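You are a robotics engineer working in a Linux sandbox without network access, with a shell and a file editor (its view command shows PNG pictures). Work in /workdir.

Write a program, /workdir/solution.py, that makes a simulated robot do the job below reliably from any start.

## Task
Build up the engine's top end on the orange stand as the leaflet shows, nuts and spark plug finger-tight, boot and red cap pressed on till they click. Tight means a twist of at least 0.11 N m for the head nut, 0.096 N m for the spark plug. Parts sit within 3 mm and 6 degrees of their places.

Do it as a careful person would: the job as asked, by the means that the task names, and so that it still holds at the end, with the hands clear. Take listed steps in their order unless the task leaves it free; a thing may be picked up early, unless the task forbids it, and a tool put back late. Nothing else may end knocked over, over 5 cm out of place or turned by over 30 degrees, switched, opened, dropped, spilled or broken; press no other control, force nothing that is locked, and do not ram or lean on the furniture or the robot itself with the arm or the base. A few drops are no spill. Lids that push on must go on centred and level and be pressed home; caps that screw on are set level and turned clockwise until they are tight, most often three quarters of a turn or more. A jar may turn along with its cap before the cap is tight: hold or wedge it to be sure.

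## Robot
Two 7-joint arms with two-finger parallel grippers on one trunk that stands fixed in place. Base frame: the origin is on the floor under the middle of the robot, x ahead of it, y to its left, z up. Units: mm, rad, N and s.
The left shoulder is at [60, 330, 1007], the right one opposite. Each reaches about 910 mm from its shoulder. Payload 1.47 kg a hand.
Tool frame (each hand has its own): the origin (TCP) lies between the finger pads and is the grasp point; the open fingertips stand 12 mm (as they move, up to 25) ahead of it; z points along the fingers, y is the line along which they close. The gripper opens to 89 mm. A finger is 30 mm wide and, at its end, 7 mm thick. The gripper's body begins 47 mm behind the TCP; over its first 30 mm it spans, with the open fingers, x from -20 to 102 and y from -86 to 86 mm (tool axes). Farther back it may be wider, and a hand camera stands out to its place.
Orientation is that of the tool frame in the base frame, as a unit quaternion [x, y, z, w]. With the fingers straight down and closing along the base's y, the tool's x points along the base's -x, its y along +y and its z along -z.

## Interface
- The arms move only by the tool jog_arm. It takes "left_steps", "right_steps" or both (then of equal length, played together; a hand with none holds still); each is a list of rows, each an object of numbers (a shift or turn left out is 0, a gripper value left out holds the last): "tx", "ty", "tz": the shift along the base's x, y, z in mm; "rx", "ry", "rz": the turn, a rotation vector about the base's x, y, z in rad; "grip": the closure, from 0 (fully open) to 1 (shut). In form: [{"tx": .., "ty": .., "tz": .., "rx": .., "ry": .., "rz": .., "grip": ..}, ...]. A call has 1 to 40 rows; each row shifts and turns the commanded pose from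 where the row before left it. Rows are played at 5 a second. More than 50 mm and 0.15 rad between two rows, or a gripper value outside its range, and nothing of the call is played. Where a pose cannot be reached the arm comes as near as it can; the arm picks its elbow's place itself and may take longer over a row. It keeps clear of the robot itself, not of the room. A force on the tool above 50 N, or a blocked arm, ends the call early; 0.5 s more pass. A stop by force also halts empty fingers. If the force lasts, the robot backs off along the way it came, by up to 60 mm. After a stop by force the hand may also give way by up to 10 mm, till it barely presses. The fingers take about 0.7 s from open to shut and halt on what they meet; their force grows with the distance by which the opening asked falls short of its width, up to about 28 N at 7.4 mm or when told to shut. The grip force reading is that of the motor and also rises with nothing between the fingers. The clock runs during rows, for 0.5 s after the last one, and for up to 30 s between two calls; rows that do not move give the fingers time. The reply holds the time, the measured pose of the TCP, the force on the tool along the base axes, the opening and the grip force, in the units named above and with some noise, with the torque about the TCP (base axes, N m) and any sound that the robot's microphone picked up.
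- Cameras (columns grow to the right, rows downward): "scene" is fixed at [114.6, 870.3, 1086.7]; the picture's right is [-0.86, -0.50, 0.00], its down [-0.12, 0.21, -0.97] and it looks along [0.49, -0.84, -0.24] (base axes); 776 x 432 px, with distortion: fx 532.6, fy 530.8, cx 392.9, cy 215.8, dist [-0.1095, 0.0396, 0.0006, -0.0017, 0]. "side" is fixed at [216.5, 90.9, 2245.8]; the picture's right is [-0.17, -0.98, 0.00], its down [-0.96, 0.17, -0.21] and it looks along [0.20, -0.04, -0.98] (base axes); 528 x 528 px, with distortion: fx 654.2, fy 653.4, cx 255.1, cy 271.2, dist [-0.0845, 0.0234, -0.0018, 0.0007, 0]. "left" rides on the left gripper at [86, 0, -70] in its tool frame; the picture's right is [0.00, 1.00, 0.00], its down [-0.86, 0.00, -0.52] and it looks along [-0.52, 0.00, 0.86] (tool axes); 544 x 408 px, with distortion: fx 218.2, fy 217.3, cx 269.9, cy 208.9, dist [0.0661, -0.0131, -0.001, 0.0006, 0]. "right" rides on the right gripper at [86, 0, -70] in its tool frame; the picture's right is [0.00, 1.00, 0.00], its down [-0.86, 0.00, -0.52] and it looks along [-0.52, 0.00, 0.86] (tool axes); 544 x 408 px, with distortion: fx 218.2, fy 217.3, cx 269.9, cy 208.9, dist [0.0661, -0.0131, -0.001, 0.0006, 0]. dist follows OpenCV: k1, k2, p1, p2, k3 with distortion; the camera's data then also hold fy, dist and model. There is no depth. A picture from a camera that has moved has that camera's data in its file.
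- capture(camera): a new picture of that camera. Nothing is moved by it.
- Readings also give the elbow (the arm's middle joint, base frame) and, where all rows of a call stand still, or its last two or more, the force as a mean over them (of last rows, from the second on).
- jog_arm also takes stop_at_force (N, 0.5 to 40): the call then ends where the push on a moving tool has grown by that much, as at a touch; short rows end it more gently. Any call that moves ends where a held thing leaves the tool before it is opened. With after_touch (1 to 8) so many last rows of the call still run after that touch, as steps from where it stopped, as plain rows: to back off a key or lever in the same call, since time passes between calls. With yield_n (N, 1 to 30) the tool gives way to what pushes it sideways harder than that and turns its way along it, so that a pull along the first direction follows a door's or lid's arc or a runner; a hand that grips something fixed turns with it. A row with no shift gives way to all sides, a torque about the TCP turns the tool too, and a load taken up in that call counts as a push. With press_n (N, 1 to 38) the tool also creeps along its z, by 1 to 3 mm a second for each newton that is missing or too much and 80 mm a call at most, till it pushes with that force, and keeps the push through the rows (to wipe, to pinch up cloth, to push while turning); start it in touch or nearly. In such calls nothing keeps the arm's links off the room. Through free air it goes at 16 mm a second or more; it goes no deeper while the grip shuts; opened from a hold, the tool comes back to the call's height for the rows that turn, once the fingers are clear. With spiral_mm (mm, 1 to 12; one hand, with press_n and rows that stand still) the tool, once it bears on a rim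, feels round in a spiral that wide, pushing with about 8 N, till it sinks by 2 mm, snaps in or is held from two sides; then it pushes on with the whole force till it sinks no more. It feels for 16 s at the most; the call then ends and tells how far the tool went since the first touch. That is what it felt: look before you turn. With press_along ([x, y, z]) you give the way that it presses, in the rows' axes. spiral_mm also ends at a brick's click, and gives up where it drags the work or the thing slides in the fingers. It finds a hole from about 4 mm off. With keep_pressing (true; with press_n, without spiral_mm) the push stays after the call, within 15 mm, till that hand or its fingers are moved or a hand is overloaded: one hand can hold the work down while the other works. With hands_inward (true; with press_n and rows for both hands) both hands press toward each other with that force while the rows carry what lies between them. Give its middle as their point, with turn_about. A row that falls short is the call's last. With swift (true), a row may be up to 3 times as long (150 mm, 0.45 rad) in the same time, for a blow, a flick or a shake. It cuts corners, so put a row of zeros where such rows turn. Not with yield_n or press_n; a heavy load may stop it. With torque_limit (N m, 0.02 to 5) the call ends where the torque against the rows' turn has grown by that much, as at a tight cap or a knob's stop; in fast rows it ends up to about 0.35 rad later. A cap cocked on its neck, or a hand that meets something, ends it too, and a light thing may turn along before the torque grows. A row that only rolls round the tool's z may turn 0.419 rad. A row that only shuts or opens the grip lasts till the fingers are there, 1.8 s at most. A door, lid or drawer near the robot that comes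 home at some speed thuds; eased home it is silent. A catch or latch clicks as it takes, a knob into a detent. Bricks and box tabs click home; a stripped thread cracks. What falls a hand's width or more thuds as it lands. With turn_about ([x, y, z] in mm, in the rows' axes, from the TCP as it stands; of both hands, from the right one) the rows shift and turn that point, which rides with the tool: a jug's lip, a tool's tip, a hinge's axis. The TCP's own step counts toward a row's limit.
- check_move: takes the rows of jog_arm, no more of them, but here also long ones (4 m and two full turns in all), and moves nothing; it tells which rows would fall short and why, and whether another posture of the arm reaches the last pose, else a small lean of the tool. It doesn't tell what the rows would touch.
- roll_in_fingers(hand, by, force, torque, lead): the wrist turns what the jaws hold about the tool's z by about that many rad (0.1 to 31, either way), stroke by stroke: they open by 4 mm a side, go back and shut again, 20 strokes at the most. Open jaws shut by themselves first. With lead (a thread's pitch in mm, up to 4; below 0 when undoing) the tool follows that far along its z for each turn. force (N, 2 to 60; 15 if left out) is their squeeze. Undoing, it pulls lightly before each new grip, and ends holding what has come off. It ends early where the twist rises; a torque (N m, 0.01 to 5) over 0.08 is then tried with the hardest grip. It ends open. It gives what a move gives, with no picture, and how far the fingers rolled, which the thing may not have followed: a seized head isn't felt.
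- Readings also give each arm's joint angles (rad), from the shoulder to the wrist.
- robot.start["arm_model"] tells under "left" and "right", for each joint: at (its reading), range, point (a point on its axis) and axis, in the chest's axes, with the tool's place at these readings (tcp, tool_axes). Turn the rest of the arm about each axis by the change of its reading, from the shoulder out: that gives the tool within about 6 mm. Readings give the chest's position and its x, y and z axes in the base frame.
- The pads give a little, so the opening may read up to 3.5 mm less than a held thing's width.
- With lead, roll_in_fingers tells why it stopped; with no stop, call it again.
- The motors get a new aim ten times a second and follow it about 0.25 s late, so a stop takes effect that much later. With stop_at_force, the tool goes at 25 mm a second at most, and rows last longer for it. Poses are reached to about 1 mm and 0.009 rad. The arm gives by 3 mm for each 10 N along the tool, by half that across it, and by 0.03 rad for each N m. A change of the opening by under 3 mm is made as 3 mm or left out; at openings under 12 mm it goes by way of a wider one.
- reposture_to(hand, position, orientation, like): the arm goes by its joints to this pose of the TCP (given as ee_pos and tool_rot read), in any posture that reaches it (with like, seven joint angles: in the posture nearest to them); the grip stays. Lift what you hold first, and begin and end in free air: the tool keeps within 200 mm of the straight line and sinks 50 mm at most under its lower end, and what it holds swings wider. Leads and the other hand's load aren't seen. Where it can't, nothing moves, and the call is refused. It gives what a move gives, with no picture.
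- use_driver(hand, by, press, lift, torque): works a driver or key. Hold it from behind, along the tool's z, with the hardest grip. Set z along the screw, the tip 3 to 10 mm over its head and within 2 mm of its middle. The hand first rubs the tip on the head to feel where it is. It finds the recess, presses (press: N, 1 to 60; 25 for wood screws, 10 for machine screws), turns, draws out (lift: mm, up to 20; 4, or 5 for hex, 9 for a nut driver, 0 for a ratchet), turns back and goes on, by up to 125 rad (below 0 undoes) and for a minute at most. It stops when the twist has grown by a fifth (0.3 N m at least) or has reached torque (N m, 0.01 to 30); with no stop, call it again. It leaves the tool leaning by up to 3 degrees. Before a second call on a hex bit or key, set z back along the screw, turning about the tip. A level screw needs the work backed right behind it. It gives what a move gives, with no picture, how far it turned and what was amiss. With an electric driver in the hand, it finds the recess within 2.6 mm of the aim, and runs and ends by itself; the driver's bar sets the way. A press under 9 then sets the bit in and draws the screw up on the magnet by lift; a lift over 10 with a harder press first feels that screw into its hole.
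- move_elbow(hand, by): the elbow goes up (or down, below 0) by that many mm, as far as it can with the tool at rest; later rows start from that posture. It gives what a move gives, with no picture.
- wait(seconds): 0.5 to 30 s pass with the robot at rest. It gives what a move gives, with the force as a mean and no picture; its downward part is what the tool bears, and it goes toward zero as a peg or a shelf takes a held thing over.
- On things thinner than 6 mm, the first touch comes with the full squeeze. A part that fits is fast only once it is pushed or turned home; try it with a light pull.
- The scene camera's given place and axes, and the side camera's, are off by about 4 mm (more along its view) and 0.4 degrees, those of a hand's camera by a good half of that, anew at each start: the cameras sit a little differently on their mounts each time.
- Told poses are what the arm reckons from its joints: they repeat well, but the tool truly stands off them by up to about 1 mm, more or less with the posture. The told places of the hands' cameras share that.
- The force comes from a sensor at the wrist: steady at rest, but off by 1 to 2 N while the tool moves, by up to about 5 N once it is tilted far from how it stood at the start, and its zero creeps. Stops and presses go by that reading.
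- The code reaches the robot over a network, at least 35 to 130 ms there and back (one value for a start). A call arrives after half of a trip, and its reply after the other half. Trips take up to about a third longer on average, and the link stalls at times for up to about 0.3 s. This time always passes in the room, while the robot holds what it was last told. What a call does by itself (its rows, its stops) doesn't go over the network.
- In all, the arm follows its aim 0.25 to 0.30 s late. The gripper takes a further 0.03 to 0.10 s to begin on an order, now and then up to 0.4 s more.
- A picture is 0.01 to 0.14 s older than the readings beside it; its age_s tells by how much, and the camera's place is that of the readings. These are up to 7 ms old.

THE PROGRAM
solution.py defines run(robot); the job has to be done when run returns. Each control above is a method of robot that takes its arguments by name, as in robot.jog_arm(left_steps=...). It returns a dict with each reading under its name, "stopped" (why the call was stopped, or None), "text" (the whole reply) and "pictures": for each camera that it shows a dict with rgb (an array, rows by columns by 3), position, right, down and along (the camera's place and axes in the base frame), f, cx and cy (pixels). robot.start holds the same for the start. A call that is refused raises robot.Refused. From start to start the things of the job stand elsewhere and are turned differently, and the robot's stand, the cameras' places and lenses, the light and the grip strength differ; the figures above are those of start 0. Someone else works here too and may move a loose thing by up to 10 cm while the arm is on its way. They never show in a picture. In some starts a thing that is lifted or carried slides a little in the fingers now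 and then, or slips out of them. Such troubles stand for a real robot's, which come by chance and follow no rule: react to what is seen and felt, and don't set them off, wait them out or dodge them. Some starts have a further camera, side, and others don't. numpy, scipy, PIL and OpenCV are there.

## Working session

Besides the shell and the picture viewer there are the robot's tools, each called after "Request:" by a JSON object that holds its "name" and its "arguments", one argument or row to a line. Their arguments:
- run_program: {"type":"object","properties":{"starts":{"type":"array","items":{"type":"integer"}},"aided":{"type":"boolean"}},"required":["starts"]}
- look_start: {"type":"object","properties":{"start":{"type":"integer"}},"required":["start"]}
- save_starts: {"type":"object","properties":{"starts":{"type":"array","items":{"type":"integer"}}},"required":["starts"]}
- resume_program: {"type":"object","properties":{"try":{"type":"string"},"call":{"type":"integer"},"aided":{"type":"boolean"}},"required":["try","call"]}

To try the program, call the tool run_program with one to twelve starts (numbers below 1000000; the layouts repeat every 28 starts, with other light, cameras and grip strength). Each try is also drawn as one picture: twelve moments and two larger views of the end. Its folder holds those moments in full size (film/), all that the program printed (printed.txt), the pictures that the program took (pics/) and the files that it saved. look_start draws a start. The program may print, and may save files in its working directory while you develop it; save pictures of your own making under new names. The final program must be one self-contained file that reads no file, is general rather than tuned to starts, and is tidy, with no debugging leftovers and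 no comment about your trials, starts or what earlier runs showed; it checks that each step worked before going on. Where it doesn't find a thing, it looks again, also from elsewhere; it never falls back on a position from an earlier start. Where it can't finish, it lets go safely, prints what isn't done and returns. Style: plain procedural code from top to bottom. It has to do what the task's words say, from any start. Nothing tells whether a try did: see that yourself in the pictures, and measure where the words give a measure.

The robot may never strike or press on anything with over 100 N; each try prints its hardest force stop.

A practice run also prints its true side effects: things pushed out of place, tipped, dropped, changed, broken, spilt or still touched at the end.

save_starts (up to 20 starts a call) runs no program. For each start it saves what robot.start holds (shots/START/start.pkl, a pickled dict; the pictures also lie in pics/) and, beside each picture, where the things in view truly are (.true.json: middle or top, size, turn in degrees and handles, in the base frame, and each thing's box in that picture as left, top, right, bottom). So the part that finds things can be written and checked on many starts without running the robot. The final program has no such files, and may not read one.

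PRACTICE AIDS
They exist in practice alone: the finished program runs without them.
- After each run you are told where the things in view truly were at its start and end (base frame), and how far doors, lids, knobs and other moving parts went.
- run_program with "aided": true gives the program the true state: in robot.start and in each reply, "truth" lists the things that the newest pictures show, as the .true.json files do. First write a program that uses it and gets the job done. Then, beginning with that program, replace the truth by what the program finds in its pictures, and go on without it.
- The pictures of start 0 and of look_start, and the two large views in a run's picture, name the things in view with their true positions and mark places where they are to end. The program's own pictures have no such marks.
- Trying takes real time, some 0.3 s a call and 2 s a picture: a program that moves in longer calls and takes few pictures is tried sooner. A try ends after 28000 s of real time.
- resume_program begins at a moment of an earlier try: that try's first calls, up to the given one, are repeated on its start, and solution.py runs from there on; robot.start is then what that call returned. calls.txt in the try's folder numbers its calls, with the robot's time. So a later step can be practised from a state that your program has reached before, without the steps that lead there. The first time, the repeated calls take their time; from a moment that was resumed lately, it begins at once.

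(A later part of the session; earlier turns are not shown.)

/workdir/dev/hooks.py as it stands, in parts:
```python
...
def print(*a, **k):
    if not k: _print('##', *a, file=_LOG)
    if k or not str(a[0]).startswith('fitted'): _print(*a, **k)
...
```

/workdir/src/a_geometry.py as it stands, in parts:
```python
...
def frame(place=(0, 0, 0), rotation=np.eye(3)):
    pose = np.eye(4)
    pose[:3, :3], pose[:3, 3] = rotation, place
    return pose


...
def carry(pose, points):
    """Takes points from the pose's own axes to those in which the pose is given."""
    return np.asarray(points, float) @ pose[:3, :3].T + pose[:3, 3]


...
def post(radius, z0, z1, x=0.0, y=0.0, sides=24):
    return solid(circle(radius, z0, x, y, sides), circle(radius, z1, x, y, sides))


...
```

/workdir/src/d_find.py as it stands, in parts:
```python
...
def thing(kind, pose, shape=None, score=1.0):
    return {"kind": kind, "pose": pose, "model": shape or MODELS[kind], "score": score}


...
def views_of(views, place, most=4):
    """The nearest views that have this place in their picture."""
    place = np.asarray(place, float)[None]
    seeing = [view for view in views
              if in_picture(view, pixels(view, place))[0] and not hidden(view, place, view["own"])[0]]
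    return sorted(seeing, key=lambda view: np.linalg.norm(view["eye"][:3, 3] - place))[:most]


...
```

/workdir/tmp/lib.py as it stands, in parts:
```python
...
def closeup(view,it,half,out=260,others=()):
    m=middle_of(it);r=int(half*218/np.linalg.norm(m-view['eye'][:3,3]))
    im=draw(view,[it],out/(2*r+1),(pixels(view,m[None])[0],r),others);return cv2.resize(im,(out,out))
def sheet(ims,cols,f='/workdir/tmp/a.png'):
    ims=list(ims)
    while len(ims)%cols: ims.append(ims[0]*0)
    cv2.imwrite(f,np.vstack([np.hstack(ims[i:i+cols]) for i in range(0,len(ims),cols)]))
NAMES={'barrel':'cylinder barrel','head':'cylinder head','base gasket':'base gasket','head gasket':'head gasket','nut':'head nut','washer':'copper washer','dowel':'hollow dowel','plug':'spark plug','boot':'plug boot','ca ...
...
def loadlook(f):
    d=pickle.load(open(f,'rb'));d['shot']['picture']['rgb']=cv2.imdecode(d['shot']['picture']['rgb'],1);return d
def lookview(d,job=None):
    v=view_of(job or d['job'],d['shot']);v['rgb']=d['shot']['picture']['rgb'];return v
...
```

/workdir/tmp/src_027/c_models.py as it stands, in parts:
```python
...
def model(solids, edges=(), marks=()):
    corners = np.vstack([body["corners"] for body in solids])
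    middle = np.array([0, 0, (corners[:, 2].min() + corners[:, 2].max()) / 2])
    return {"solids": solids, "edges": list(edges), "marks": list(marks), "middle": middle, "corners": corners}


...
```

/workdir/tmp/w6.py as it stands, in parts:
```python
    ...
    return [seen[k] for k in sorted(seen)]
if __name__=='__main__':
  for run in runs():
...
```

Request:
{"name": "run_program", "arguments": {
  "starts": [148,149,150,151,152,153,154,155,156,157,158,159],
  "aided": true
}}

```text
start 148: the program ran to its end; ended at 1813 s after 1372 calls; force stops 0; side effects: none; picture: runs/042_start148/film.png
truly, at the start (base frame, mm): crankcase middle [581.0, 174.0, 823.0], turned -90.0 degrees; base gasket middle [615.0, 529.0, 758.0], turned -90.0 degrees; cylinder barrel middle [570.0, 409.0, 779.0], turned 86.0 degrees; hollow dowel middle [478.0, 570.0, 757.0], turned -136.0 degrees; hollow dowel middle [633.0, 285.0, 746.0], turned 180.0 degrees; hollow dowel middle [546.0, 547.0, 757.0], turned -131.0 degrees; hollow dowel middle [439.0, 582.0, 757.0], turned 15.0 degrees; head gasket middle [551.0, -210.0, 754.0], turned 149.0 degrees; cylinder head middle [615.0, -9.0, 762.0], turned -90.0 degrees; copper washer middle [508.0, 22.0, 758.0], turned -90.0 degrees; copper washer middle [508.0, -38.0, 758.0], turned -90.0 degrees; copper washer middle [508.0, -98.0, 758.0], turned -90.0 degrees; copper washer middle [508.0, -158.0, 758.0], turned -90.0 degrees; head nut middle [423.0, 115.0, 746.0], turned 76.0 degrees; head nut middle [394.0, -35.0, 755.0], turned -172.0 degrees; head nut middle [632.0, -190.0, 755.0], turned -171.0 degrees
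truly, at the end (base frame, mm): crankcase middle [581.0, 173.0, 823.0], turned -90.0 degrees; base gasket middle [596.0, 174.0, 817.0], turned -90.0 degrees; cylinder barrel middle [596.0, 168.0, 847.0], turned -89.0 degrees; hollow dowel middle [478.0, 570.0, 757.0], turned -136.0 degrees; hollow dowel middle [642.0, 285.0, 746.0], turned -132.0 degrees; hollow dowel middle [547.0, 548.0, 757.0], turned -131.0 degrees; hollow dowel middle [439.0, 582.0, 757.0], turned 15.0 degrees; head gasket middle [485.0, -301.0, 741.0], turned 180.0 degrees; cylinder head middle [595.0, 174.0, 890.0], turned -90.0 degrees; copper washer middle [508.0, 22.0, 758.0], turned -90.0 degrees; copper washer middle [563.0, 141.0, 892.0], turned -153.0 degrees; copper washer middle [508.0, -98.0, 758.0], turned -90.0 degrees; copper washer middle [508.0, -158.0, 758.0], turned -90.0 degrees; head nut middle [423.0, 115.0, 746.0], turned 76.0 degrees; head nut middle [394.0, -35.0, 755.0], turned -172.0 degrees; head nut middle [632.0, -190.0, 755.0], turned -171.0 degrees
the cap was dropped at 8/23; trying again
OK cap
the base gasket was dropped at 6/14; trying again
the base gasket slipped out of the fingers; trying again
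the base gasket slipped out of the fingers; trying again
the fingers didn't get hold of the base gasket; trying again
the base gasket can't be made out; trying again
the base gasket slipped out of the fingers; trying again
the base gasket slipped out of the fingers; trying again
the base gasket slipped out of the fingers; trying again
the fingers didn't get hold of the base gasket; trying again
the fingers didn't get hold of the base gasket; trying again
the fingers didn't get hold of the base gasket; trying again
the base gasket can't be made out; trying again
the base gasket can't be taken as it lies; trying again
OK base gasket
the barrel was dropped at 9/29; trying again
OK barrel
the head gasket was dropped at 6/10; trying again
the head gasket can't be taken as it lies; trying again
the head gasket can't be taken as it lies; trying again
the head gasket can't be taken as it lies; trying again
the head gasket can't be taken as it lies; trying again
FAILED head gasket the head gasket couldn't be fitted
the head slipped out of the fingers; trying again
OK head
the washer was dropped at 11/13 over its place
OK washer
the plug was dropped at 13/22; trying again
OK plug
the boot was dropped at 7/24; trying again
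OK boot

start 149: the program ran to its end; ended at 451 s after 319 calls; force stops 0; side effects: none; picture: runs/042_start149/film.png
truly, at the start (base frame, mm): crankcase middle [651.0, 125.0, 823.0], turned 87.0 degrees; base gasket middle [586.0, 420.0, 755.0], turned 175.0 degrees; cylinder barrel middle [641.0, 283.0, 779.0], turned -24.0 degrees; hollow dowel middle [525.0, 335.0, 757.0], turned -83.0 degrees; hollow dowel middle [449.0, 330.0, 757.0], turned 179.0 degrees; hollow dowel middle [580.0, 518.0, 757.0], turned -43.0 degrees; hollow dowel middle [552.0, 267.0, 757.0], turned 141.0 degrees; head gasket middle [646.0, -247.0, 754.0], turned 113.0 degrees; cylinder head middle [592.0, -77.0, 762.0], turned -92.0 degrees; copper washer middle [486.0, -44.0, 758.0], turned -92.0 degrees; copper washer middle [484.0, -104.0, 758.0], turned -92.0 degrees; copper washer middle [482.0, -163.0, 758.0], turned -92.0 degrees; copper washer middle [480.0, -223.0, 758.0], turned -92.0 degrees; head nut middle [425.0, 141.0, 746.0], turned 162.0 degrees; head nut middle [570.0, -177.0, 755.0], turned -100.0 degrees; head nut middle [415.0, -60.0, 755.0], turned -35.0 degrees
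truly, at the end (base frame, mm): crankcase middle [651.0, 125.0, 823.0], turned 87.0 degrees; base gasket middle [634.0, 126.0, 817.0], turned -91.0 degrees; cylinder barrel middle [606.0, 165.0, 872.0], turned 59.0 degrees; hollow dowel middle [525.0, 335.0, 757.0], turned -83.0 degrees; hollow dowel middle [449.0, 330.0, 757.0], turned 179.0 degrees; hollow dowel middle [580.0, 518.0, 757.0], turned -43.0 degrees; hollow dowel middle [553.0, 269.0, 757.0], turned 140.0 degrees; head gasket middle [646.0, -247.0, 754.0], turned 113.0 degrees; cylinder head middle [592.0, -77.0, 762.0], turned -92.0 degrees; copper washer middle [486.0, -44.0, 758.0], turned -92.0 degrees; copper washer middle [484.0, -104.0, 758.0], turned -92.0 degrees; copper washer middle [482.0, -163.0, 758.0], turned -92.0 degrees; copper washer middle [480.0, -223.0, 758.0], turned -92.0 degrees; head nut middle [425.0, 141.0, 746.0], turned 162.0 degrees; head nut middle [570.0, -177.0, 755.0], turned -100.0 degrees; head nut middle [415.0, -60.0, 755.0], turned -35.0 degrees
the cap was dropped at 18/20 over its place
OK cap
the base gasket was dropped at 13/18 over its place
the base gasket isn't seen in its place; trying again
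OK base gasket
the barrel was dropped at 16/20 over its place
the barrel isn't seen in its place; trying again
FAILED barrel no barrel can be found

start 150: the program ran to its end; ended at 1500 s after 1088 calls; force stops 0; side effects: none; picture: runs/042_start150/film.png
truly, at the start (base frame, mm): crankcase middle [673.0, 133.0, 823.0], turned 98.0 degrees; base gasket middle [741.0, 446.0, 755.0], turned 58.0 degrees; cylinder barrel middle [762.0, 316.0, 779.0], turned -90.0 degrees; hollow dowel middle [533.0, 288.0, 748.0], turned -161.0 degrees; hollow dowel middle [692.0, 532.0, 757.0], turned 67.0 degrees; hollow dowel middle [647.0, 525.0, 757.0], turned 16.0 degrees; hollow dowel middle [592.0, 248.0, 757.0], turned 19.0 degrees; head gasket middle [714.0, -226.0, 756.0], turned 11.0 degrees; cylinder head middle [748.0, -66.0, 762.0], turned 101.0 degrees; copper washer middle [653.0, -44.0, 758.0], turned -89.0 degrees; copper washer middle [654.0, -104.0, 758.0], turned -89.0 degrees; copper washer middle [655.0, -164.0, 758.0], turned -89.0 degrees; copper washer middle [656.0, -224.0, 758.0], turned -89.0 degrees; head nut middle [809.0, 98.0, 746.0], turned -105.0 degrees; head nut middle [563.0, -81.0, 755.0], turned -55.0 degrees; head nut middle [559.0, -164.0, 755.0], turned -119.0 degrees
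truly, at the end (base frame, mm): crankcase middle [673.0, 133.0, 823.0], turned 98.0 degrees; base gasket middle [657.0, 132.0, 817.0], turned -82.0 degrees; cylinder barrel middle [658.0, 137.0, 847.0], turned 98.0 degrees; hollow dowel middle [533.0, 288.0, 748.0], turned -161.0 degrees; hollow dowel middle [692.0, 532.0, 757.0], turned 67.0 degrees; hollow dowel middle [647.0, 525.0, 757.0], turned 16.0 degrees; hollow dowel middle [592.0, 248.0, 757.0], turned 19.0 degrees; head gasket middle [659.0, 130.0, 878.0], turned -82.0 degrees; cylinder head middle [698.0, 28.0, 783.0], turned 95.0 degrees; copper washer middle [654.0, -44.0, 758.0], turned -64.0 degrees; copper washer middle [654.0, -104.0, 758.0], turned -89.0 degrees; copper washer middle [655.0, -164.0, 758.0], turned -89.0 degrees; copper washer middle [656.0, -224.0, 758.0], turned -89.0 degrees; head nut middle [809.0, 98.0, 746.0], turned -105.0 degrees; head nut middle [564.0, -82.0, 755.0], turned -55.0 degrees; head nut middle [559.0, -164.0, 755.0], turned -119.0 degrees
the cap was dropped at 10/16 over its place
the cap isn't seen in its place; trying again
OK cap
the fingers didn't get hold of the base gasket; trying again
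the fingers didn't get hold of the base gasket; trying again
the base gasket was dropped at 6/14; trying again
OK base gasket
the barrel was dropped at 19/29; trying again
OK barrel
the head gasket was dropped at 10/14 over its place
the head gasket isn't seen in its place; trying again
OK head gasket
the head was dropped at 6/11 over its place
the head isn't seen in its place; trying again
the head isn't where it was seen; trying again
the head isn't where it was seen; trying again
the head isn't where it was seen; trying again
the head isn't where it was seen; trying again
the arm fell short of its pose; trying again
the head isn't where it was seen; trying again
the arm fell short of its pose; trying again
FAILED head the head couldn't be fitted

start 151: the program ran to its end; ended at 3387 s after 1384 calls; force stops 0; side effects: none; picture: runs/042_start151/film.png
truly, at the start (base frame, mm): crankcase middle [716.0, 75.0, 823.0], turned -97.0 degrees; base gasket middle [639.0, 421.0, 756.0], turned -174.0 degrees; cylinder barrel middle [695.0, 313.0, 779.0], turned -1.0 degrees; hollow dowel middle [494.0, 437.0, 757.0], turned -117.0 degrees; hollow dowel middle [632.0, 185.0, 748.0], turned -174.0 degrees; hollow dowel middle [688.0, 511.0, 746.0], turned 3.0 degrees; hollow dowel middle [753.0, 215.0, 757.0], turned 133.0 degrees; head gasket middle [757.0, -328.0, 751.0], turned 163.0 degrees; cylinder head middle [710.0, -122.0, 762.0], turned -144.0 degrees; copper washer middle [598.0, -82.0, 758.0], turned -89.0 degrees; copper washer middle [599.0, -142.0, 758.0], turned -89.0 degrees; copper washer middle [600.0, -202.0, 758.0], turned -89.0 degrees; copper washer middle [602.0, -262.0, 758.0], turned -89.0 degrees; head nut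 middle [556.0, 120.0, 746.0], turned -63.0 degrees; head nut middle [560.0, -150.0, 755.0], turned 87.0 degrees; head nut middle [515.0, -262.0, 755.0], turned -84.0 degrees
truly, at the end (base frame, mm): crankcase middle [648.0, 91.0, 823.0], turned -97.0 degrees; base gasket middle [663.0, 87.0, 817.0], turned 83.0 degrees; cylinder barrel middle [584.0, 211.0, 804.0], turned -151.0 degrees; hollow dowel middle [494.0, 437.0, 757.0], turned -117.0 degrees; hollow dowel middle [632.0, 185.0, 748.0], turned -174.0 degrees; hollow dowel middle [688.0, 511.0, 746.0], turned 3.0 degrees; hollow dowel middle [753.0, 215.0, 757.0], turned 133.0 degrees; head gasket middle [757.0, -328.0, 751.0], turned 163.0 degrees; cylinder head middle [710.0, -122.0, 762.0], turned -144.0 degrees; copper washer middle [598.0, -82.0, 758.0], turned -89.0 degrees; copper washer middle [599.0, -142.0, 758.0], turned -89.0 degrees; copper washer middle [600.0, -202.0, 758.0], turned -89.0 degrees; copper washer middle [602.0, -262.0, 758.0], turned -89.0 degrees; head nut middle [515.0, -113.0, 755.0], turned 0.0 degrees; head nut middle [560.0, -150.0, 755.0], turned 87.0 degrees; head nut middle [515.0, -262.0, 755.0], turned -84.0 degrees
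the cap was dropped at 8/12 over its place
the cap isn't seen in its place; trying again
the cap doesn't go into its place; trying again
the cap doesn't go into its place; trying again
the cap doesn't go into its place; trying again
the cap slipped out of the fingers; trying again
the cap doesn't go into its place; trying again
the cap doesn't go into its place; trying again
the cap doesn't go into its place; trying again
the cap doesn't go into its place; trying again
the cap doesn't go into its place; trying again
the cap doesn't go into its place; trying again
the cap doesn't go into its place; trying again
the cap doesn't go into its place; trying again
the cap doesn't go into its place; trying again
the cap doesn't go into its place; trying again
the cap doesn't go into its place; trying again
the cap doesn't go into its place; trying again
the cap doesn't go into its place; trying again
the cap doesn't go into its place; trying again
the cap doesn't go into its place; trying again
FAILED cap the cap couldn't be fitted
the base gasket was dropped at 9/13 over its place
the base gasket isn't seen in its place; trying again
OK base gasket
the barrel slipped out of the fingers; trying again
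the barrel was dropped at 10/18; trying again
FAILED barrel no barrel can be found

start 152: the program ran to its end; ended at 1046 s after 760 calls; force stops 0; side effects: te washer0 on the floor; picture: runs/042_start152/film.png
truly, at the start (base frame, mm): crankcase middle [642.0, 32.0, 823.0], turned -89.0 degrees; base gasket middle [615.0, 375.0, 758.0], turned -178.0 degrees; cylinder barrel middle [627.0, 179.0, 779.0], turned -1.0 degrees; hollow dowel middle [513.0, 169.0, 757.0], turned 59.0 degrees; hollow dowel middle [565.0, 136.0, 748.0], turned 42.0 degrees; hollow dowel middle [589.0, 303.0, 757.0], turned -104.0 degrees; hollow dowel middle [543.0, 402.0, 757.0], turned 129.0 degrees; head gasket middle [712.0, -301.0, 756.0], turned -29.0 degrees; cylinder head middle [662.0, -162.0, 762.0], turned -90.0 degrees; copper washer middle [555.0, -132.0, 758.0], turned -90.0 degrees; copper washer middle [555.0, -192.0, 758.0], turned -90.0 degrees; copper washer middle [555.0, -252.0, 758.0], turned -90.0 degrees; copper washer middle [555.0, -312.0, 758.0], turned -90.0 degrees; head nut middle [435.0, -74.0, 751.0], turned -157.0 degrees; head nut middle [496.0, -377.0, 755.0], turned 102.0 degrees; head nut middle [574.0, -402.0, 746.0], turned 112.0 degrees
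truly, at the end (base frame, mm): crankcase middle [622.0, 43.0, 823.0], turned -87.0 degrees; base gasket middle [639.0, 44.0, 817.0], turned -87.0 degrees; cylinder barrel middle [637.0, 38.0, 847.0], turned -88.0 degrees; hollow dowel middle [513.0, 169.0, 757.0], turned 59.0 degrees; hollow dowel middle [565.0, 136.0, 748.0], turned 42.0 degrees; hollow dowel middle [591.0, 315.0, 757.0], turned -110.0 degrees; hollow dowel middle [543.0, 402.0, 757.0], turned 129.0 degrees; head gasket middle [636.0, 44.0, 878.0], turned -88.0 degrees; cylinder head middle [638.0, 44.0, 892.0], turned -87.0 degrees; copper washer middle [300.0, -1466.0, 1.0], turned -15.0 degrees; copper washer middle [607.0, 10.0, 894.0], turned -117.0 degrees; copper washer middle [555.0, -252.0, 758.0], turned -90.0 degrees; copper washer middle [555.0, -312.0, 758.0], turned -90.0 degrees; head nut middle [435.0, -74.0, 751.0], turned -156.0 degrees; head nut middle [496.0, -377.0, 755.0], turned 102.0 degrees; head nut middle [574.0, -402.0, 746.0], turned 111.0 degrees
the cap was dropped at 5/18; trying again
OK cap
the base gasket was dropped at 8/13 over its place
the base gasket isn't seen in its place; trying again
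the fingers didn't get hold of the base gasket; trying again
OK base gasket
the barrel was dropped at 11/16 over its place
the barrel isn't seen in its place; trying again
OK barrel
the head gasket slipped out of the fingers; trying again
OK head gasket
the head was dropped at 2/11; trying again
OK head
the washer was dropped at 11/18 over its place
the washer isn't seen in its place; trying again
OK washer
the plug was dropped at 11/25; trying again
OK plug
the boot was dropped at 5/17; trying again
OK boot

start 153: the program ran to its end; ended at 744 s after 530 calls; force stops 0; side effects: none; picture: runs/042_start153/film.png
truly, at the start (base frame, mm): crankcase middle [592.0, 34.0, 823.0], turned -87.0 degrees; base gasket middle [593.0, 393.0, 755.0], turned -107.0 degrees; cylinder barrel middle [613.0, 198.0, 779.0], turned -37.0 degrees; hollow dowel middle [460.0, 222.0, 757.0], turned -21.0 degrees; hollow dowel middle [609.0, 300.0, 757.0], turned -156.0 degrees; hollow dowel middle [521.0, 226.0, 757.0], turned -72.0 degrees; hollow dowel middle [514.0, 150.0, 757.0], turned -37.0 degrees; head gasket middle [650.0, -308.0, 758.0], turned -19.0 degrees; cylinder head middle [601.0, -194.0, 762.0], turned 3.0 degrees; copper washer middle [493.0, -140.0, 758.0], turned -86.0 degrees; copper washer middle [498.0, -200.0, 758.0], turned -86.0 degrees; copper washer middle [503.0, -260.0, 758.0], turned -86.0 degrees; copper washer middle [507.0, -320.0, 758.0], turned -86.0 degrees; head nut middle [515.0, -70.0, 746.0], turned 63.0 degrees; head nut middle [371.0, -256.0, 746.0], turned 9.0 degrees; head nut middle [421.0, -226.0, 755.0], turned 21.0 degrees
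truly, at the end (base frame, mm): crankcase middle [593.0, 34.0, 823.0], turned -87.0 degrees; base gasket middle [608.0, 36.0, 817.0], turned -177.0 degrees; cylinder barrel middle [608.0, 30.0, 847.0], turned -87.0 degrees; hollow dowel middle [416.0, 227.0, 755.0], turned -96.0 degrees; hollow dowel middle [609.0, 300.0, 757.0], turned -156.0 degrees; hollow dowel middle [488.0, 223.0, 755.0], turned 43.0 degrees; hollow dowel middle [457.0, 115.0, 746.0], turned 151.0 degrees; head gasket middle [609.0, 35.0, 878.0], turned 93.0 degrees; cylinder head middle [561.0, -124.0, 762.0], turned -71.0 degrees; copper washer middle [494.0, -140.0, 758.0], turned -86.0 degrees; copper washer middle [498.0, -200.0, 758.0], turned -86.0 degrees; copper washer middle [503.0, -260.0, 758.0], turned -86.0 degrees; copper washer middle [507.0, -320.0, 758.0], turned -86.0 degrees; head nut middle [515.0, -70.0, 746.0], turned 63.0 degrees; head nut middle [371.0, -256.0, 746.0], turned 9.0 degrees; head nut middle [421.0, -226.0, 755.0], turned 21.0 degrees
the cap was dropped at 5/13; trying again
OK cap
the base gasket was dropped at 15/25; trying again
OK base gasket
the barrel was dropped at 7/12 over its place
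the barrel isn't seen in its place; trying again
OK barrel
the head gasket was dropped at 10/19; trying again
OK head gasket
the head was dropped at 13/17 over its place
the head isn't seen in its place; trying again
FAILED head no head can be found

start 154: the program ran to its end; ended at 786 s after 546 calls; force stops 0; side effects: none; picture: runs/042_start154/film.png
truly, at the start (base frame, mm): crankcase middle [625.0, 126.0, 823.0], turned -103.0 degrees; base gasket middle [683.0, 481.0, 755.0], turned 169.0 degrees; cylinder barrel middle [697.0, 330.0, 779.0], turned -70.0 degrees; hollow dowel middle [551.0, 496.0, 757.0], turned -26.0 degrees; hollow dowel middle [523.0, 502.0, 757.0], turned 8.0 degrees; hollow dowel middle [622.0, 232.0, 748.0], turned -172.0 degrees; hollow dowel middle [563.0, 412.0, 757.0], turned -39.0 degrees; head gasket middle [632.0, -201.0, 758.0], turned 104.0 degrees; cylinder head middle [712.0, -62.0, 762.0], turned -90.0 degrees; copper washer middle [605.0, -32.0, 758.0], turned -90.0 degrees; copper washer middle [605.0, -92.0, 758.0], turned -90.0 degrees; copper washer middle [605.0, -152.0, 758.0], turned -90.0 degrees; head nut middle [492.0, 115.0, 746.0], turned -80.0 degrees; head nut middle [775.0, -188.0, 755.0], turned -141.0 degrees; head nut middle [646.0, -125.0, 755.0], turned -93.0 degrees; head nut middle [730.0, -291.0, 751.0], turned -28.0 degrees
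truly, at the end (base frame, mm): crankcase middle [625.0, 126.0, 823.0], turned -103.0 degrees; base gasket middle [639.0, 122.0, 817.0], turned 75.0 degrees; cylinder barrel middle [638.0, 117.0, 847.0], turned -103.0 degrees; hollow dowel middle [551.0, 496.0, 757.0], turned -26.0 degrees; hollow dowel middle [523.0, 502.0, 757.0], turned 8.0 degrees; hollow dowel middle [622.0, 232.0, 748.0], turned -172.0 degrees; hollow dowel middle [563.0, 412.0, 757.0], turned -39.0 degrees; head gasket middle [640.0, 125.0, 878.0], turned 78.0 degrees; cylinder head middle [654.0, 102.0, 912.0], turned -103.0 degrees; copper washer middle [605.0, -32.0, 758.0], turned -90.0 degrees; copper washer middle [605.0, -92.0, 758.0], turned -90.0 degrees; copper washer middle [605.0, -152.0, 758.0], turned -90.0 degrees; copper washer middle [605.0, -212.0, 758.0], turned -89.0 degrees; head nut middle [492.0, 115.0, 746.0], turned -80.0 degrees; head nut middle [775.0, -188.0, 755.0], turned -142.0 degrees; head nut middle [646.0, -125.0, 755.0], turned -93.0 degrees
the cap was dropped at 6/11 over its place
the cap isn't seen in its place; trying again
OK cap
the base gasket was dropped at 7/17; trying again
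the fingers didn't get hold of the base gasket; trying again
the fingers didn't get hold of the base gasket; trying again
the fingers didn't get hold of the base gasket; trying again
the fingers didn't get hold of the base gasket; trying again
OK base gasket
the barrel was dropped at 3/11; trying again
OK barrel
the head gasket was dropped at 11/13 over its place
OK head gasket
the head was dropped at 8/11 over its place
the head isn't seen in its place; trying again
FAILED head no head can be found

start 155: the program ran to its end; ended at 3440 s after 1488 calls; force stops 0; side effects: none; picture: runs/042_start155/film.png
truly, at the start (base frame, mm): crankcase middle [559.0, 22.0, 823.0], turned -86.0 degrees; base gasket middle [566.0, 351.0, 756.0], turned -12.0 degrees; cylinder barrel middle [620.0, 180.0, 779.0], turned -97.0 degrees; hollow dowel middle [431.0, 450.0, 748.0], turned 117.0 degrees; hollow dowel middle [533.0, 151.0, 757.0], turned -170.0 degrees; hollow dowel middle [381.0, 388.0, 748.0], turned -74.0 degrees; hollow dowel middle [633.0, 437.0, 757.0], turned -179.0 degrees; head gasket middle [661.0, -334.0, 755.0], turned 174.0 degrees; cylinder head middle [620.0, -184.0, 762.0], turned 54.0 degrees; copper washer middle [505.0, -132.0, 758.0], turned -90.0 degrees; copper washer middle [505.0, -192.0, 758.0], turned -90.0 degrees; copper washer middle [505.0, -252.0, 758.0], turned -90.0 degrees; copper washer middle [505.0, -312.0, 758.0], turned -90.0 degrees; head nut middle [440.0, 35.0, 746.0], turned -46.0 degrees; head nut middle [444.0, -325.0, 755.0], turned -102.0 degrees; head nut middle [380.0, -404.0, 746.0], turned -63.0 degrees
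truly, at the end (base frame, mm): crankcase middle [560.0, 22.0, 823.0], turned -86.0 degrees; base gasket middle [577.0, 25.0, 817.0], turned 4.0 degrees; cylinder barrel middle [609.0, 52.0, 875.0], turned -76.0 degrees; hollow dowel middle [431.0, 450.0, 748.0], turned 117.0 degrees; hollow dowel middle [533.0, 151.0, 757.0], turned -170.0 degrees; hollow dowel middle [381.0, 388.0, 748.0], turned -74.0 degrees; hollow dowel middle [633.0, 437.0, 757.0], turned -179.0 degrees; head gasket middle [661.0, -334.0, 755.0], turned 174.0 degrees; cylinder head middle [620.0, -184.0, 762.0], turned 54.0 degrees; copper washer middle [505.0, -132.0, 758.0], turned -90.0 degrees; copper washer middle [505.0, -192.0, 758.0], turned -90.0 degrees; copper washer middle [505.0, -252.0, 758.0], turned -90.0 degrees; copper washer middle [505.0, -312.0, 758.0], turned -90.0 degrees; head nut middle [440.0, 35.0, 746.0], turned -46.0 degrees; head nut middle [444.0, -325.0, 755.0], turned -102.0 degrees; head nut middle [380.0, -404.0, 746.0], turned -63.0 degrees
the cap was dropped at 5/11 over its place
the cap isn't seen in its place; trying again
the cap doesn't go into its place; trying again
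the cap doesn't go into its place; trying again
the cap doesn't go into its place; trying again
the cap doesn't go into its place; trying again
the cap doesn't go into its place; trying again
the cap doesn't go into its place; trying again
the cap doesn't go into its place; trying again
the cap doesn't go into its place; trying again
the cap can't be put down as it is held; trying again
the cap doesn't go into its place; trying again
the cap doesn't go into its place; trying again
the cap doesn't go into its place; trying again
the cap doesn't go into its place; trying again
the cap doesn't go into its place; trying again
the cap doesn't go into its place; trying again
the cap doesn't go into its place; trying again
the cap doesn't go into its place; trying again
the cap doesn't go into its place; trying again
FAILED cap the cap couldn't be fitted
the base gasket was dropped at 8/13 over its place
the base gasket isn't seen in its place; trying again
the base gasket slipped out of the fingers; trying again
OK base gasket
the barrel was dropped at 8/11 over its place
the barrel isn't seen in its place; trying again
FAILED barrel no barrel can be found

start 156: the program ran to its end; ended at 2297 s after 1768 calls; force stops 0; side effects: none; picture: runs/042_start156/film.png
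truly, at the start (base frame, mm): crankcase middle [604.0, 121.0, 823.0], turned -92.0 degrees; base gasket middle [615.0, 467.0, 758.0], turned -90.0 degrees; cylinder barrel middle [593.0, 288.0, 779.0], turned -71.0 degrees; hollow dowel middle [383.0, 400.0, 748.0], turned -21.0 degrees; hollow dowel middle [539.0, 449.0, 757.0], turned -29.0 degrees; hollow dowel middle [597.0, 391.0, 757.0], turned -156.0 degrees; hollow dowel middle [501.0, 336.0, 757.0], turned -11.0 degrees; head gasket middle [674.0, -245.0, 751.0], turned 158.0 degrees; cylinder head middle [597.0, -90.0, 762.0], turned -139.0 degrees; copper washer middle [503.0, -33.0, 758.0], turned -93.0 degrees; copper washer middle [500.0, -93.0, 758.0], turned -93.0 degrees; copper washer middle [497.0, -153.0, 758.0], turned -93.0 degrees; copper washer middle [494.0, -213.0, 758.0], turned -93.0 degrees; head nut middle [444.0, 173.0, 746.0], turned 126.0 degrees; head nut middle [386.0, -76.0, 755.0], turned 54.0 degrees; head nut middle [418.0, -213.0, 756.0], turned -14.0 degrees
truly, at the end (base frame, mm): crankcase middle [604.0, 120.0, 823.0], turned -93.0 degrees; base gasket middle [690.0, 250.0, 748.0], turned -114.0 degrees; cylinder barrel middle [618.0, 114.0, 846.0], turned -93.0 degrees; hollow dowel middle [383.0, 400.0, 748.0], turned -21.0 degrees; hollow dowel middle [539.0, 449.0, 757.0], turned -29.0 degrees; hollow dowel middle [597.0, 391.0, 757.0], turned -156.0 degrees; hollow dowel middle [507.0, 342.0, 758.0], turned -58.0 degrees; head gasket middle [461.0, -417.0, 741.0], turned 168.0 degrees; cylinder head middle [618.0, 120.0, 889.0], turned -93.0 degrees; copper washer middle [585.0, 89.0, 891.0], turned 164.0 degrees; copper washer middle [500.0, -93.0, 758.0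], turned -93.0 degrees; copper washer middle [497.0, -153.0, 758.0], turned -93.0 degrees; copper washer middle [439.0, -207.0, 754.0], turned 96.0 degrees; head nut middle [444.0, 173.0, 746.0], turned 126.0 degrees; head nut middle [386.0, -76.0, 755.0], turned 54.0 degrees; head nut middle [418.0, -213.0, 756.0], turned -13.0 degrees
the cap was dropped at 12/18 over its place
the cap isn't seen in its place; trying again
the fingers didn't get hold of the cap; trying again
the cap isn't where it was seen; trying again
the cap isn't where it was seen; trying again
FAILED cap no cap can be found
the base gasket was dropped at 11/17 over its place
the base gasket isn't seen in its place; trying again
FAILED base gasket the base gasket couldn't be fitted
the barrel was dropped at 7/11 over its place
the barrel isn't seen in its place; trying again
OK barrel
the head gasket was dropped at 5/11; trying again
the head gasket can't be taken as it lies; trying again
the head gasket can't be taken as it lies; trying again
the head gasket can't be taken as it lies; trying again
FAILED head gasket the head gasket couldn't be fitted
the head was dropped at 3/12; trying again
OK head
the washer was dropped at 5/17; trying again
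OK washer
the plug was dropped at 18/28; trying again
OK plug
the boot was dropped at 6/21; trying again
OK boot

start 157: the program ran to its end; ended at 1749 s after 1222 calls; force stops 0; side effects: none; picture: runs/042_start157/film.png
truly, at the start (base frame, mm): crankcase middle [683.0, 33.0, 823.0], turned -18.0 degrees; base gasket middle [715.0, 367.0, 758.0], turned -90.0 degrees; cylinder barrel middle [685.0, 241.0, 779.0], turned -83.0 degrees; hollow dowel middle [529.0, 180.0, 757.0], turned 172.0 degrees; hollow dowel middle [481.0, 179.0, 748.0], turned -75.0 degrees; hollow dowel middle [628.0, 373.0, 757.0], turned -33.0 degrees; hollow dowel middle [613.0, 429.0, 757.0], turned 169.0 degrees; head gasket middle [695.0, -355.0, 755.0], turned 158.0 degrees; cylinder head middle [572.0, -389.0, 762.0], turned 1.0 degrees; copper washer middle [601.0, -136.0, 758.0], turned -88.0 degrees; copper washer middle [602.0, -196.0, 758.0], turned -88.0 degrees; copper washer middle [604.0, -256.0, 758.0], turned -88.0 degrees; copper washer middle [606.0, -316.0, 758.0], turned -88.0 degrees; head nut middle [547.0, -95.0, 755.0], turned -8.0 degrees; head nut middle [565.0, -174.0, 755.0], turned 118.0 degrees; head nut middle [478.0, -221.0, 746.0], turned -173.0 degrees
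truly, at the end (base frame, mm): crankcase middle [639.0, 29.0, 823.0], turned -14.0 degrees; base gasket middle [643.0, 44.0, 817.0], turned 165.0 degrees; cylinder barrel middle [649.0, 42.0, 847.0], turned -14.0 degrees; hollow dowel middle [529.0, 180.0, 757.0], turned 172.0 degrees; hollow dowel middle [481.0, 179.0, 748.0], turned -75.0 degrees; hollow dowel middle [628.0, 373.0, 757.0], turned -33.0 degrees; hollow dowel middle [613.0, 429.0, 757.0], turned 169.0 degrees; head gasket middle [744.0, -141.0, 750.0], turned -178.0 degrees; cylinder head middle [656.0, -155.0, 762.0], turned -81.0 degrees; copper washer middle [601.0, -135.0, 758.0], turned -88.0 degrees; copper washer middle [602.0, -196.0, 758.0], turned -88.0 degrees; copper washer middle [604.0, -256.0, 758.0], turned -88.0 degrees; copper washer middle [606.0, -316.0, 758.0], turned -88.0 degrees; head nut middle [547.0, -95.0, 755.0], turned -8.0 degrees; head nut middle [565.0, -174.0, 755.0], turned 118.0 degrees; head nut middle [478.0, -221.0, 746.0], turned -173.0 degrees
the cap was dropped at 17/19 over its place
the arm was stopped on its way; trying again
FAILED cap no cap can be found
the base gasket was dropped at 9/13 over its place
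the base gasket isn't seen in its place; trying again
the fingers met something beside the base gasket; trying again
the fingers met something beside the base gasket; trying again
the fingers met something beside the base gasket; trying again
the fingers met something beside the base gasket; trying again
the fingers met something beside the base gasket; trying again
the fingers met something beside the base gasket; trying again
the fingers met something beside the base gasket; trying again
the fingers met something beside the base gasket; trying again
the fingers met something beside the base gasket; trying again
the fingers met something beside the base gasket; trying again
the fingers met something beside the base gasket; trying again
OK base gasket
the barrel was dropped at 3/15; trying again
OK barrel
the head gasket was dropped at 7/15; trying again
the head gasket isn't where it was seen; trying again
the head gasket isn't where it was seen; trying again
the head gasket isn't where it was seen; trying again
the head gasket isn't where it was seen; trying again
the head gasket isn't where it was seen; trying again
the head gasket isn't where it was seen; trying again
the head gasket isn't where it was seen; trying again
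the head gasket isn't where it was seen; trying again
FAILED head gasket the head gasket couldn't be fitted
the head was dropped at 19/26; trying again
FAILED head no head can be found

start 158: the program ran to its end; ended at 756 s after 538 calls; force stops 0; side effects: none; picture: runs/042_start158/film.png
truly, at the start (base frame, mm): crankcase middle [669.0, 29.0, 823.0], turned -86.0 degrees; base gasket middle [715.0, 367.0, 758.0], turned -90.0 degrees; cylinder barrel middle [681.0, 201.0, 779.0], turned -31.0 degrees; hollow dowel middle [564.0, 272.0, 757.0], turned 26.0 degrees; hollow dowel middle [560.0, 189.0, 757.0], turned -69.0 degrees; hollow dowel middle [608.0, 420.0, 757.0], turned 39.0 degrees; hollow dowel middle [649.0, 460.0, 746.0], turned 179.0 degrees; head gasket middle [630.0, -369.0, 754.0], turned 40.0 degrees; cylinder head middle [716.0, -184.0, 762.0], turned -102.0 degrees; copper washer middle [608.0, -143.0, 758.0], turned -88.0 degrees; copper washer middle [611.0, -203.0, 758.0], turned -88.0 degrees; copper washer middle [613.0, -263.0, 758.0], turned -88.0 degrees; copper washer middle [615.0, -323.0, 759.0], turned -89.0 degrees; head nut middle [578.0, -109.0, 755.0], turned -38.0 degrees; head nut middle [715.0, -351.0, 755.0], turned 103.0 degrees; head nut middle [516.0, -249.0, 755.0], turned 15.0 degrees
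truly, at the end (base frame, mm): crankcase middle [624.0, 51.0, 823.0], turned -86.0 degrees; base gasket middle [638.0, 52.0, 817.0], turned 4.0 degrees; cylinder barrel middle [639.0, 46.0, 847.0], turned -86.0 degrees; hollow dowel middle [564.0, 272.0, 757.0], turned 26.0 degrees; hollow dowel middle [560.0, 189.0, 757.0], turned -69.0 degrees; hollow dowel middle [608.0, 420.0, 757.0], turned 39.0 degrees; hollow dowel middle [649.0, 460.0, 746.0], turned 179.0 degrees; head gasket middle [638.0, 53.0, 878.0], turned 4.0 degrees; cylinder head middle [673.0, 23.0, 892.0], turned -47.0 degrees; copper washer middle [607.0, -143.0, 759.0], turned -89.0 degrees; copper washer middle [611.0, -203.0, 758.0], turned -88.0 degrees; copper washer middle [613.0, -263.0, 758.0], turned -88.0 degrees; copper washer middle [615.0, -323.0, 758.0], turned -89.0 degrees; head nut middle [578.0, -109.0, 755.0], turned -38.0 degrees; head nut middle [715.0, -351.0, 755.0], turned 103.0 degrees; head nut middle [516.0, -249.0, 755.0], turned 15.0 degrees
the cap was dropped at 9/14 over its place
the cap isn't seen in its place; trying again
OK cap
the base gasket was dropped at 5/13; trying again
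the fingers didn't get hold of the base gasket; trying again
the base gasket slipped out of the fingers; trying again
the arm was stopped on its way; trying again
OK base gasket
the barrel was dropped at 11/13 over its place
OK barrel
the head gasket was dropped at 7/15; trying again
OK head gasket
the head was dropped at 9/12 over its place
the head isn't seen in its place; trying again
FAILED head no head can be found

start 159: the program ran to its end; ended at 597 s after 386 calls; force stops 1, the hardest at 58 N; side effects: none; picture: runs/042_start159/film.png
truly, at the start (base frame, mm): crankcase middle [717.0, 127.0, 823.0], turned -78.0 degrees; base gasket middle [641.0, 459.0, 756.0], turned -70.0 degrees; cylinder barrel middle [682.0, 329.0, 779.0], turned -93.0 degrees; hollow dowel middle [536.0, 554.0, 746.0], turned -180.0 degrees; hollow dowel middle [572.0, 552.0, 746.0], turned -174.0 degrees; hollow dowel middle [632.0, 551.0, 748.0], turned 156.0 degrees; hollow dowel middle [483.0, 530.0, 748.0], turned 154.0 degrees; head gasket middle [680.0, -186.0, 755.0], turned 20.0 degrees; cylinder head middle [712.0, -62.0, 762.0], turned -90.0 degrees; copper washer middle [605.0, -32.0, 758.0], turned -90.0 degrees; copper washer middle [605.0, -92.0, 758.0], turned -90.0 degrees; copper washer middle [605.0, -152.0, 758.0], turned -90.0 degrees; copper washer middle [605.0, -212.0, 758.0], turned -90.0 degrees; head nut middle [504.0, 101.0, 746.0], turned 124.0 degrees; head nut middle [505.0, -139.0, 755.0], turned 132.0 degrees; head nut middle [752.0, -294.0, 746.0], turned 92.0 degrees
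truly, at the end (base frame, mm): crankcase middle [661.0, 139.0, 823.0], turned -78.0 degrees; base gasket middle [676.0, 141.0, 817.0], turned -78.0 degrees; cylinder barrel middle [696.0, 179.0, 877.0], turned -97.0 degrees; hollow dowel middle [536.0, 554.0, 746.0], turned -180.0 degrees; hollow dowel middle [572.0, 552.0, 746.0], turned -174.0 degrees; hollow dowel middle [632.0, 551.0, 748.0], turned 156.0 degrees; hollow dowel middle [483.0, 530.0, 748.0], turned 154.0 degrees; head gasket middle [680.0, -186.0, 755.0], turned 20.0 degrees; cylinder head middle [712.0, -62.0, 762.0], turned -90.0 degrees; copper washer middle [605.0, -32.0, 758.0], turned -90.0 degrees; copper washer middle [605.0, -92.0, 758.0], turned -90.0 degrees; copper washer middle [605.0, -152.0, 758.0], turned -90.0 degrees; copper washer middle [605.0, -212.0, 758.0], turned -90.0 degrees; head nut middle [504.0, 101.0, 746.0], turned 124.0 degrees; head nut middle [505.0, -139.0, 755.0], turned 132.0 degrees; head nut middle [752.0, -294.0, 746.0], turned 92.0 degrees
the cap was dropped at 4/12; trying again
OK cap
the base gasket slipped out of the fingers; trying again
the base gasket slipped out of the fingers; trying again
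the base gasket was dropped at 8/13 over its place
the base gasket isn't seen in its place; trying again
OK base gasket
the barrel was dropped at 9/11 over its place
the arm was stopped on its way; trying again
FAILED barrel no barrel can be found
```

```bash
cd /workdir/tmp; cat > f1.py <<'E'
from lib import *
import re
C=[(151,'cap'),(155,'cap'),(156,'cap'),(157,'cap'),(156,'base gasket'),(157,'head gasket'),(149,'barrel'),(151,'barrel'),(155,'barrel'),(159,'barrel'),(148,'head gasket'),(156,'head gasket'),(150,'head'),(153,'head'),(154,'head'),(157,'head'),(158,'head')]
def looks_after(s,kind):
    L=open('../runs/042_start%d/log.txt'%s).read().split('\n');on=False;out=[]
    for l in L:
        if 'FORCED %s '%kind in l and (kind!='head' or 'gasket' not in l): on=True
        if on and l.startswith(' STEP'): break
        if on and l.strip().startswith('look '): out.append((int(l.split()[1]),l.split()[2]))
    return out
def truth_of(s,kind,ns):
    for n,_ in ns:
        d=loadlook('../runs/042_start%d/look%03d.pkl'%(s,n))
        c=[t for t in d['truth'] if t['name']==NAMES.get(kind,kind)]
        if c and n>ns[0][0]+2: return c[0]
if __name__=='__main__':
  ims=[]
  for s,kind in C:
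    ns=looks_after(s,kind);T=truth_of(s,kind,ns)
    sw=[n for n,w in ns if 'sweep' in w][:10];D=[loadlook('../runs/042_start%d/look%03d.pkl'%(s,n)) for n in sw];V=[lookview(d) for d in D]
    e=D[0]['job']['engine']['pose'];P=np.array(T['centre']) if T else carry(e,(0,-40,60))
    print(s,kind,T and (T['centre'],T['yaw'],T['tilt'],carry(np.linalg.inv(e),P).round()),sw[0])
    v=views_of(V,P,1)[0];im=closeup(v,thing('x',frame(P),dict(model([post(.1,0,.1)]))),85 if T else 130,250);cv2.putText(im,'%d %s'%(s,kind),(3,14),0,.5,(0,255,255));ims.append(im)
  sheet(ims,6)
E
OMP_NUM_THREADS=1 python f1.py
```

```text
151 cap None 21
155 cap None 17
156 cap None 19
157 cap None 16
156 base gasket ([693.0, 249.0, 747.0], -113.0, 172, array([-132.,   68.,    7.])) 98
157 head gasket ([667.0, -136.0, 750.0], 164.0, 0, array([  69., -167.,   10.])) 169
149 barrel ([606.0, 165.0, 872.0], 59.0, 37, array([ 38.,  31., 132.])) 50
151 barrel ([584.0, 211.0, 804.0], -151.0, 93, array([-112.,  -94.,   64.])) 201
155 barrel ([609.0, 52.0, 875.0], -76.0, 37, array([-28.,  34., 135.])) 229
159 barrel ([696.0, 179.0, 877.0], -97.0, 36, array([-34.,  27., 138.])) 66
148 head gasket ([485.0, -301.0, 741.0], 180.0, 0, array([ 473., -118.,    1.])) 178
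156 head gasket ([461.0, -417.0, 741.0], 168.0, 180, array([ 544., -128.,    1.])) 254
150 head ([703.0, 26.0, 782.0], 95.0, 27, array([-110.,  -29.,   43.])) 108
153 head ([561.0, -124.0, 762.0], -71.0, 180, array([156., -55.,  22.])) 104
154 head ([654.0, 102.0, 912.0], -106.0, 31, array([ 18.,  19., 173.])) 104
157 head ([656.0, -155.0, 762.0], -81.0, 180, array([  63., -188.,   22.])) 293
158 head ([673.0, 23.0, 892.0], -47.0, 0, array([ 32.,  33., 152.])) 100
```

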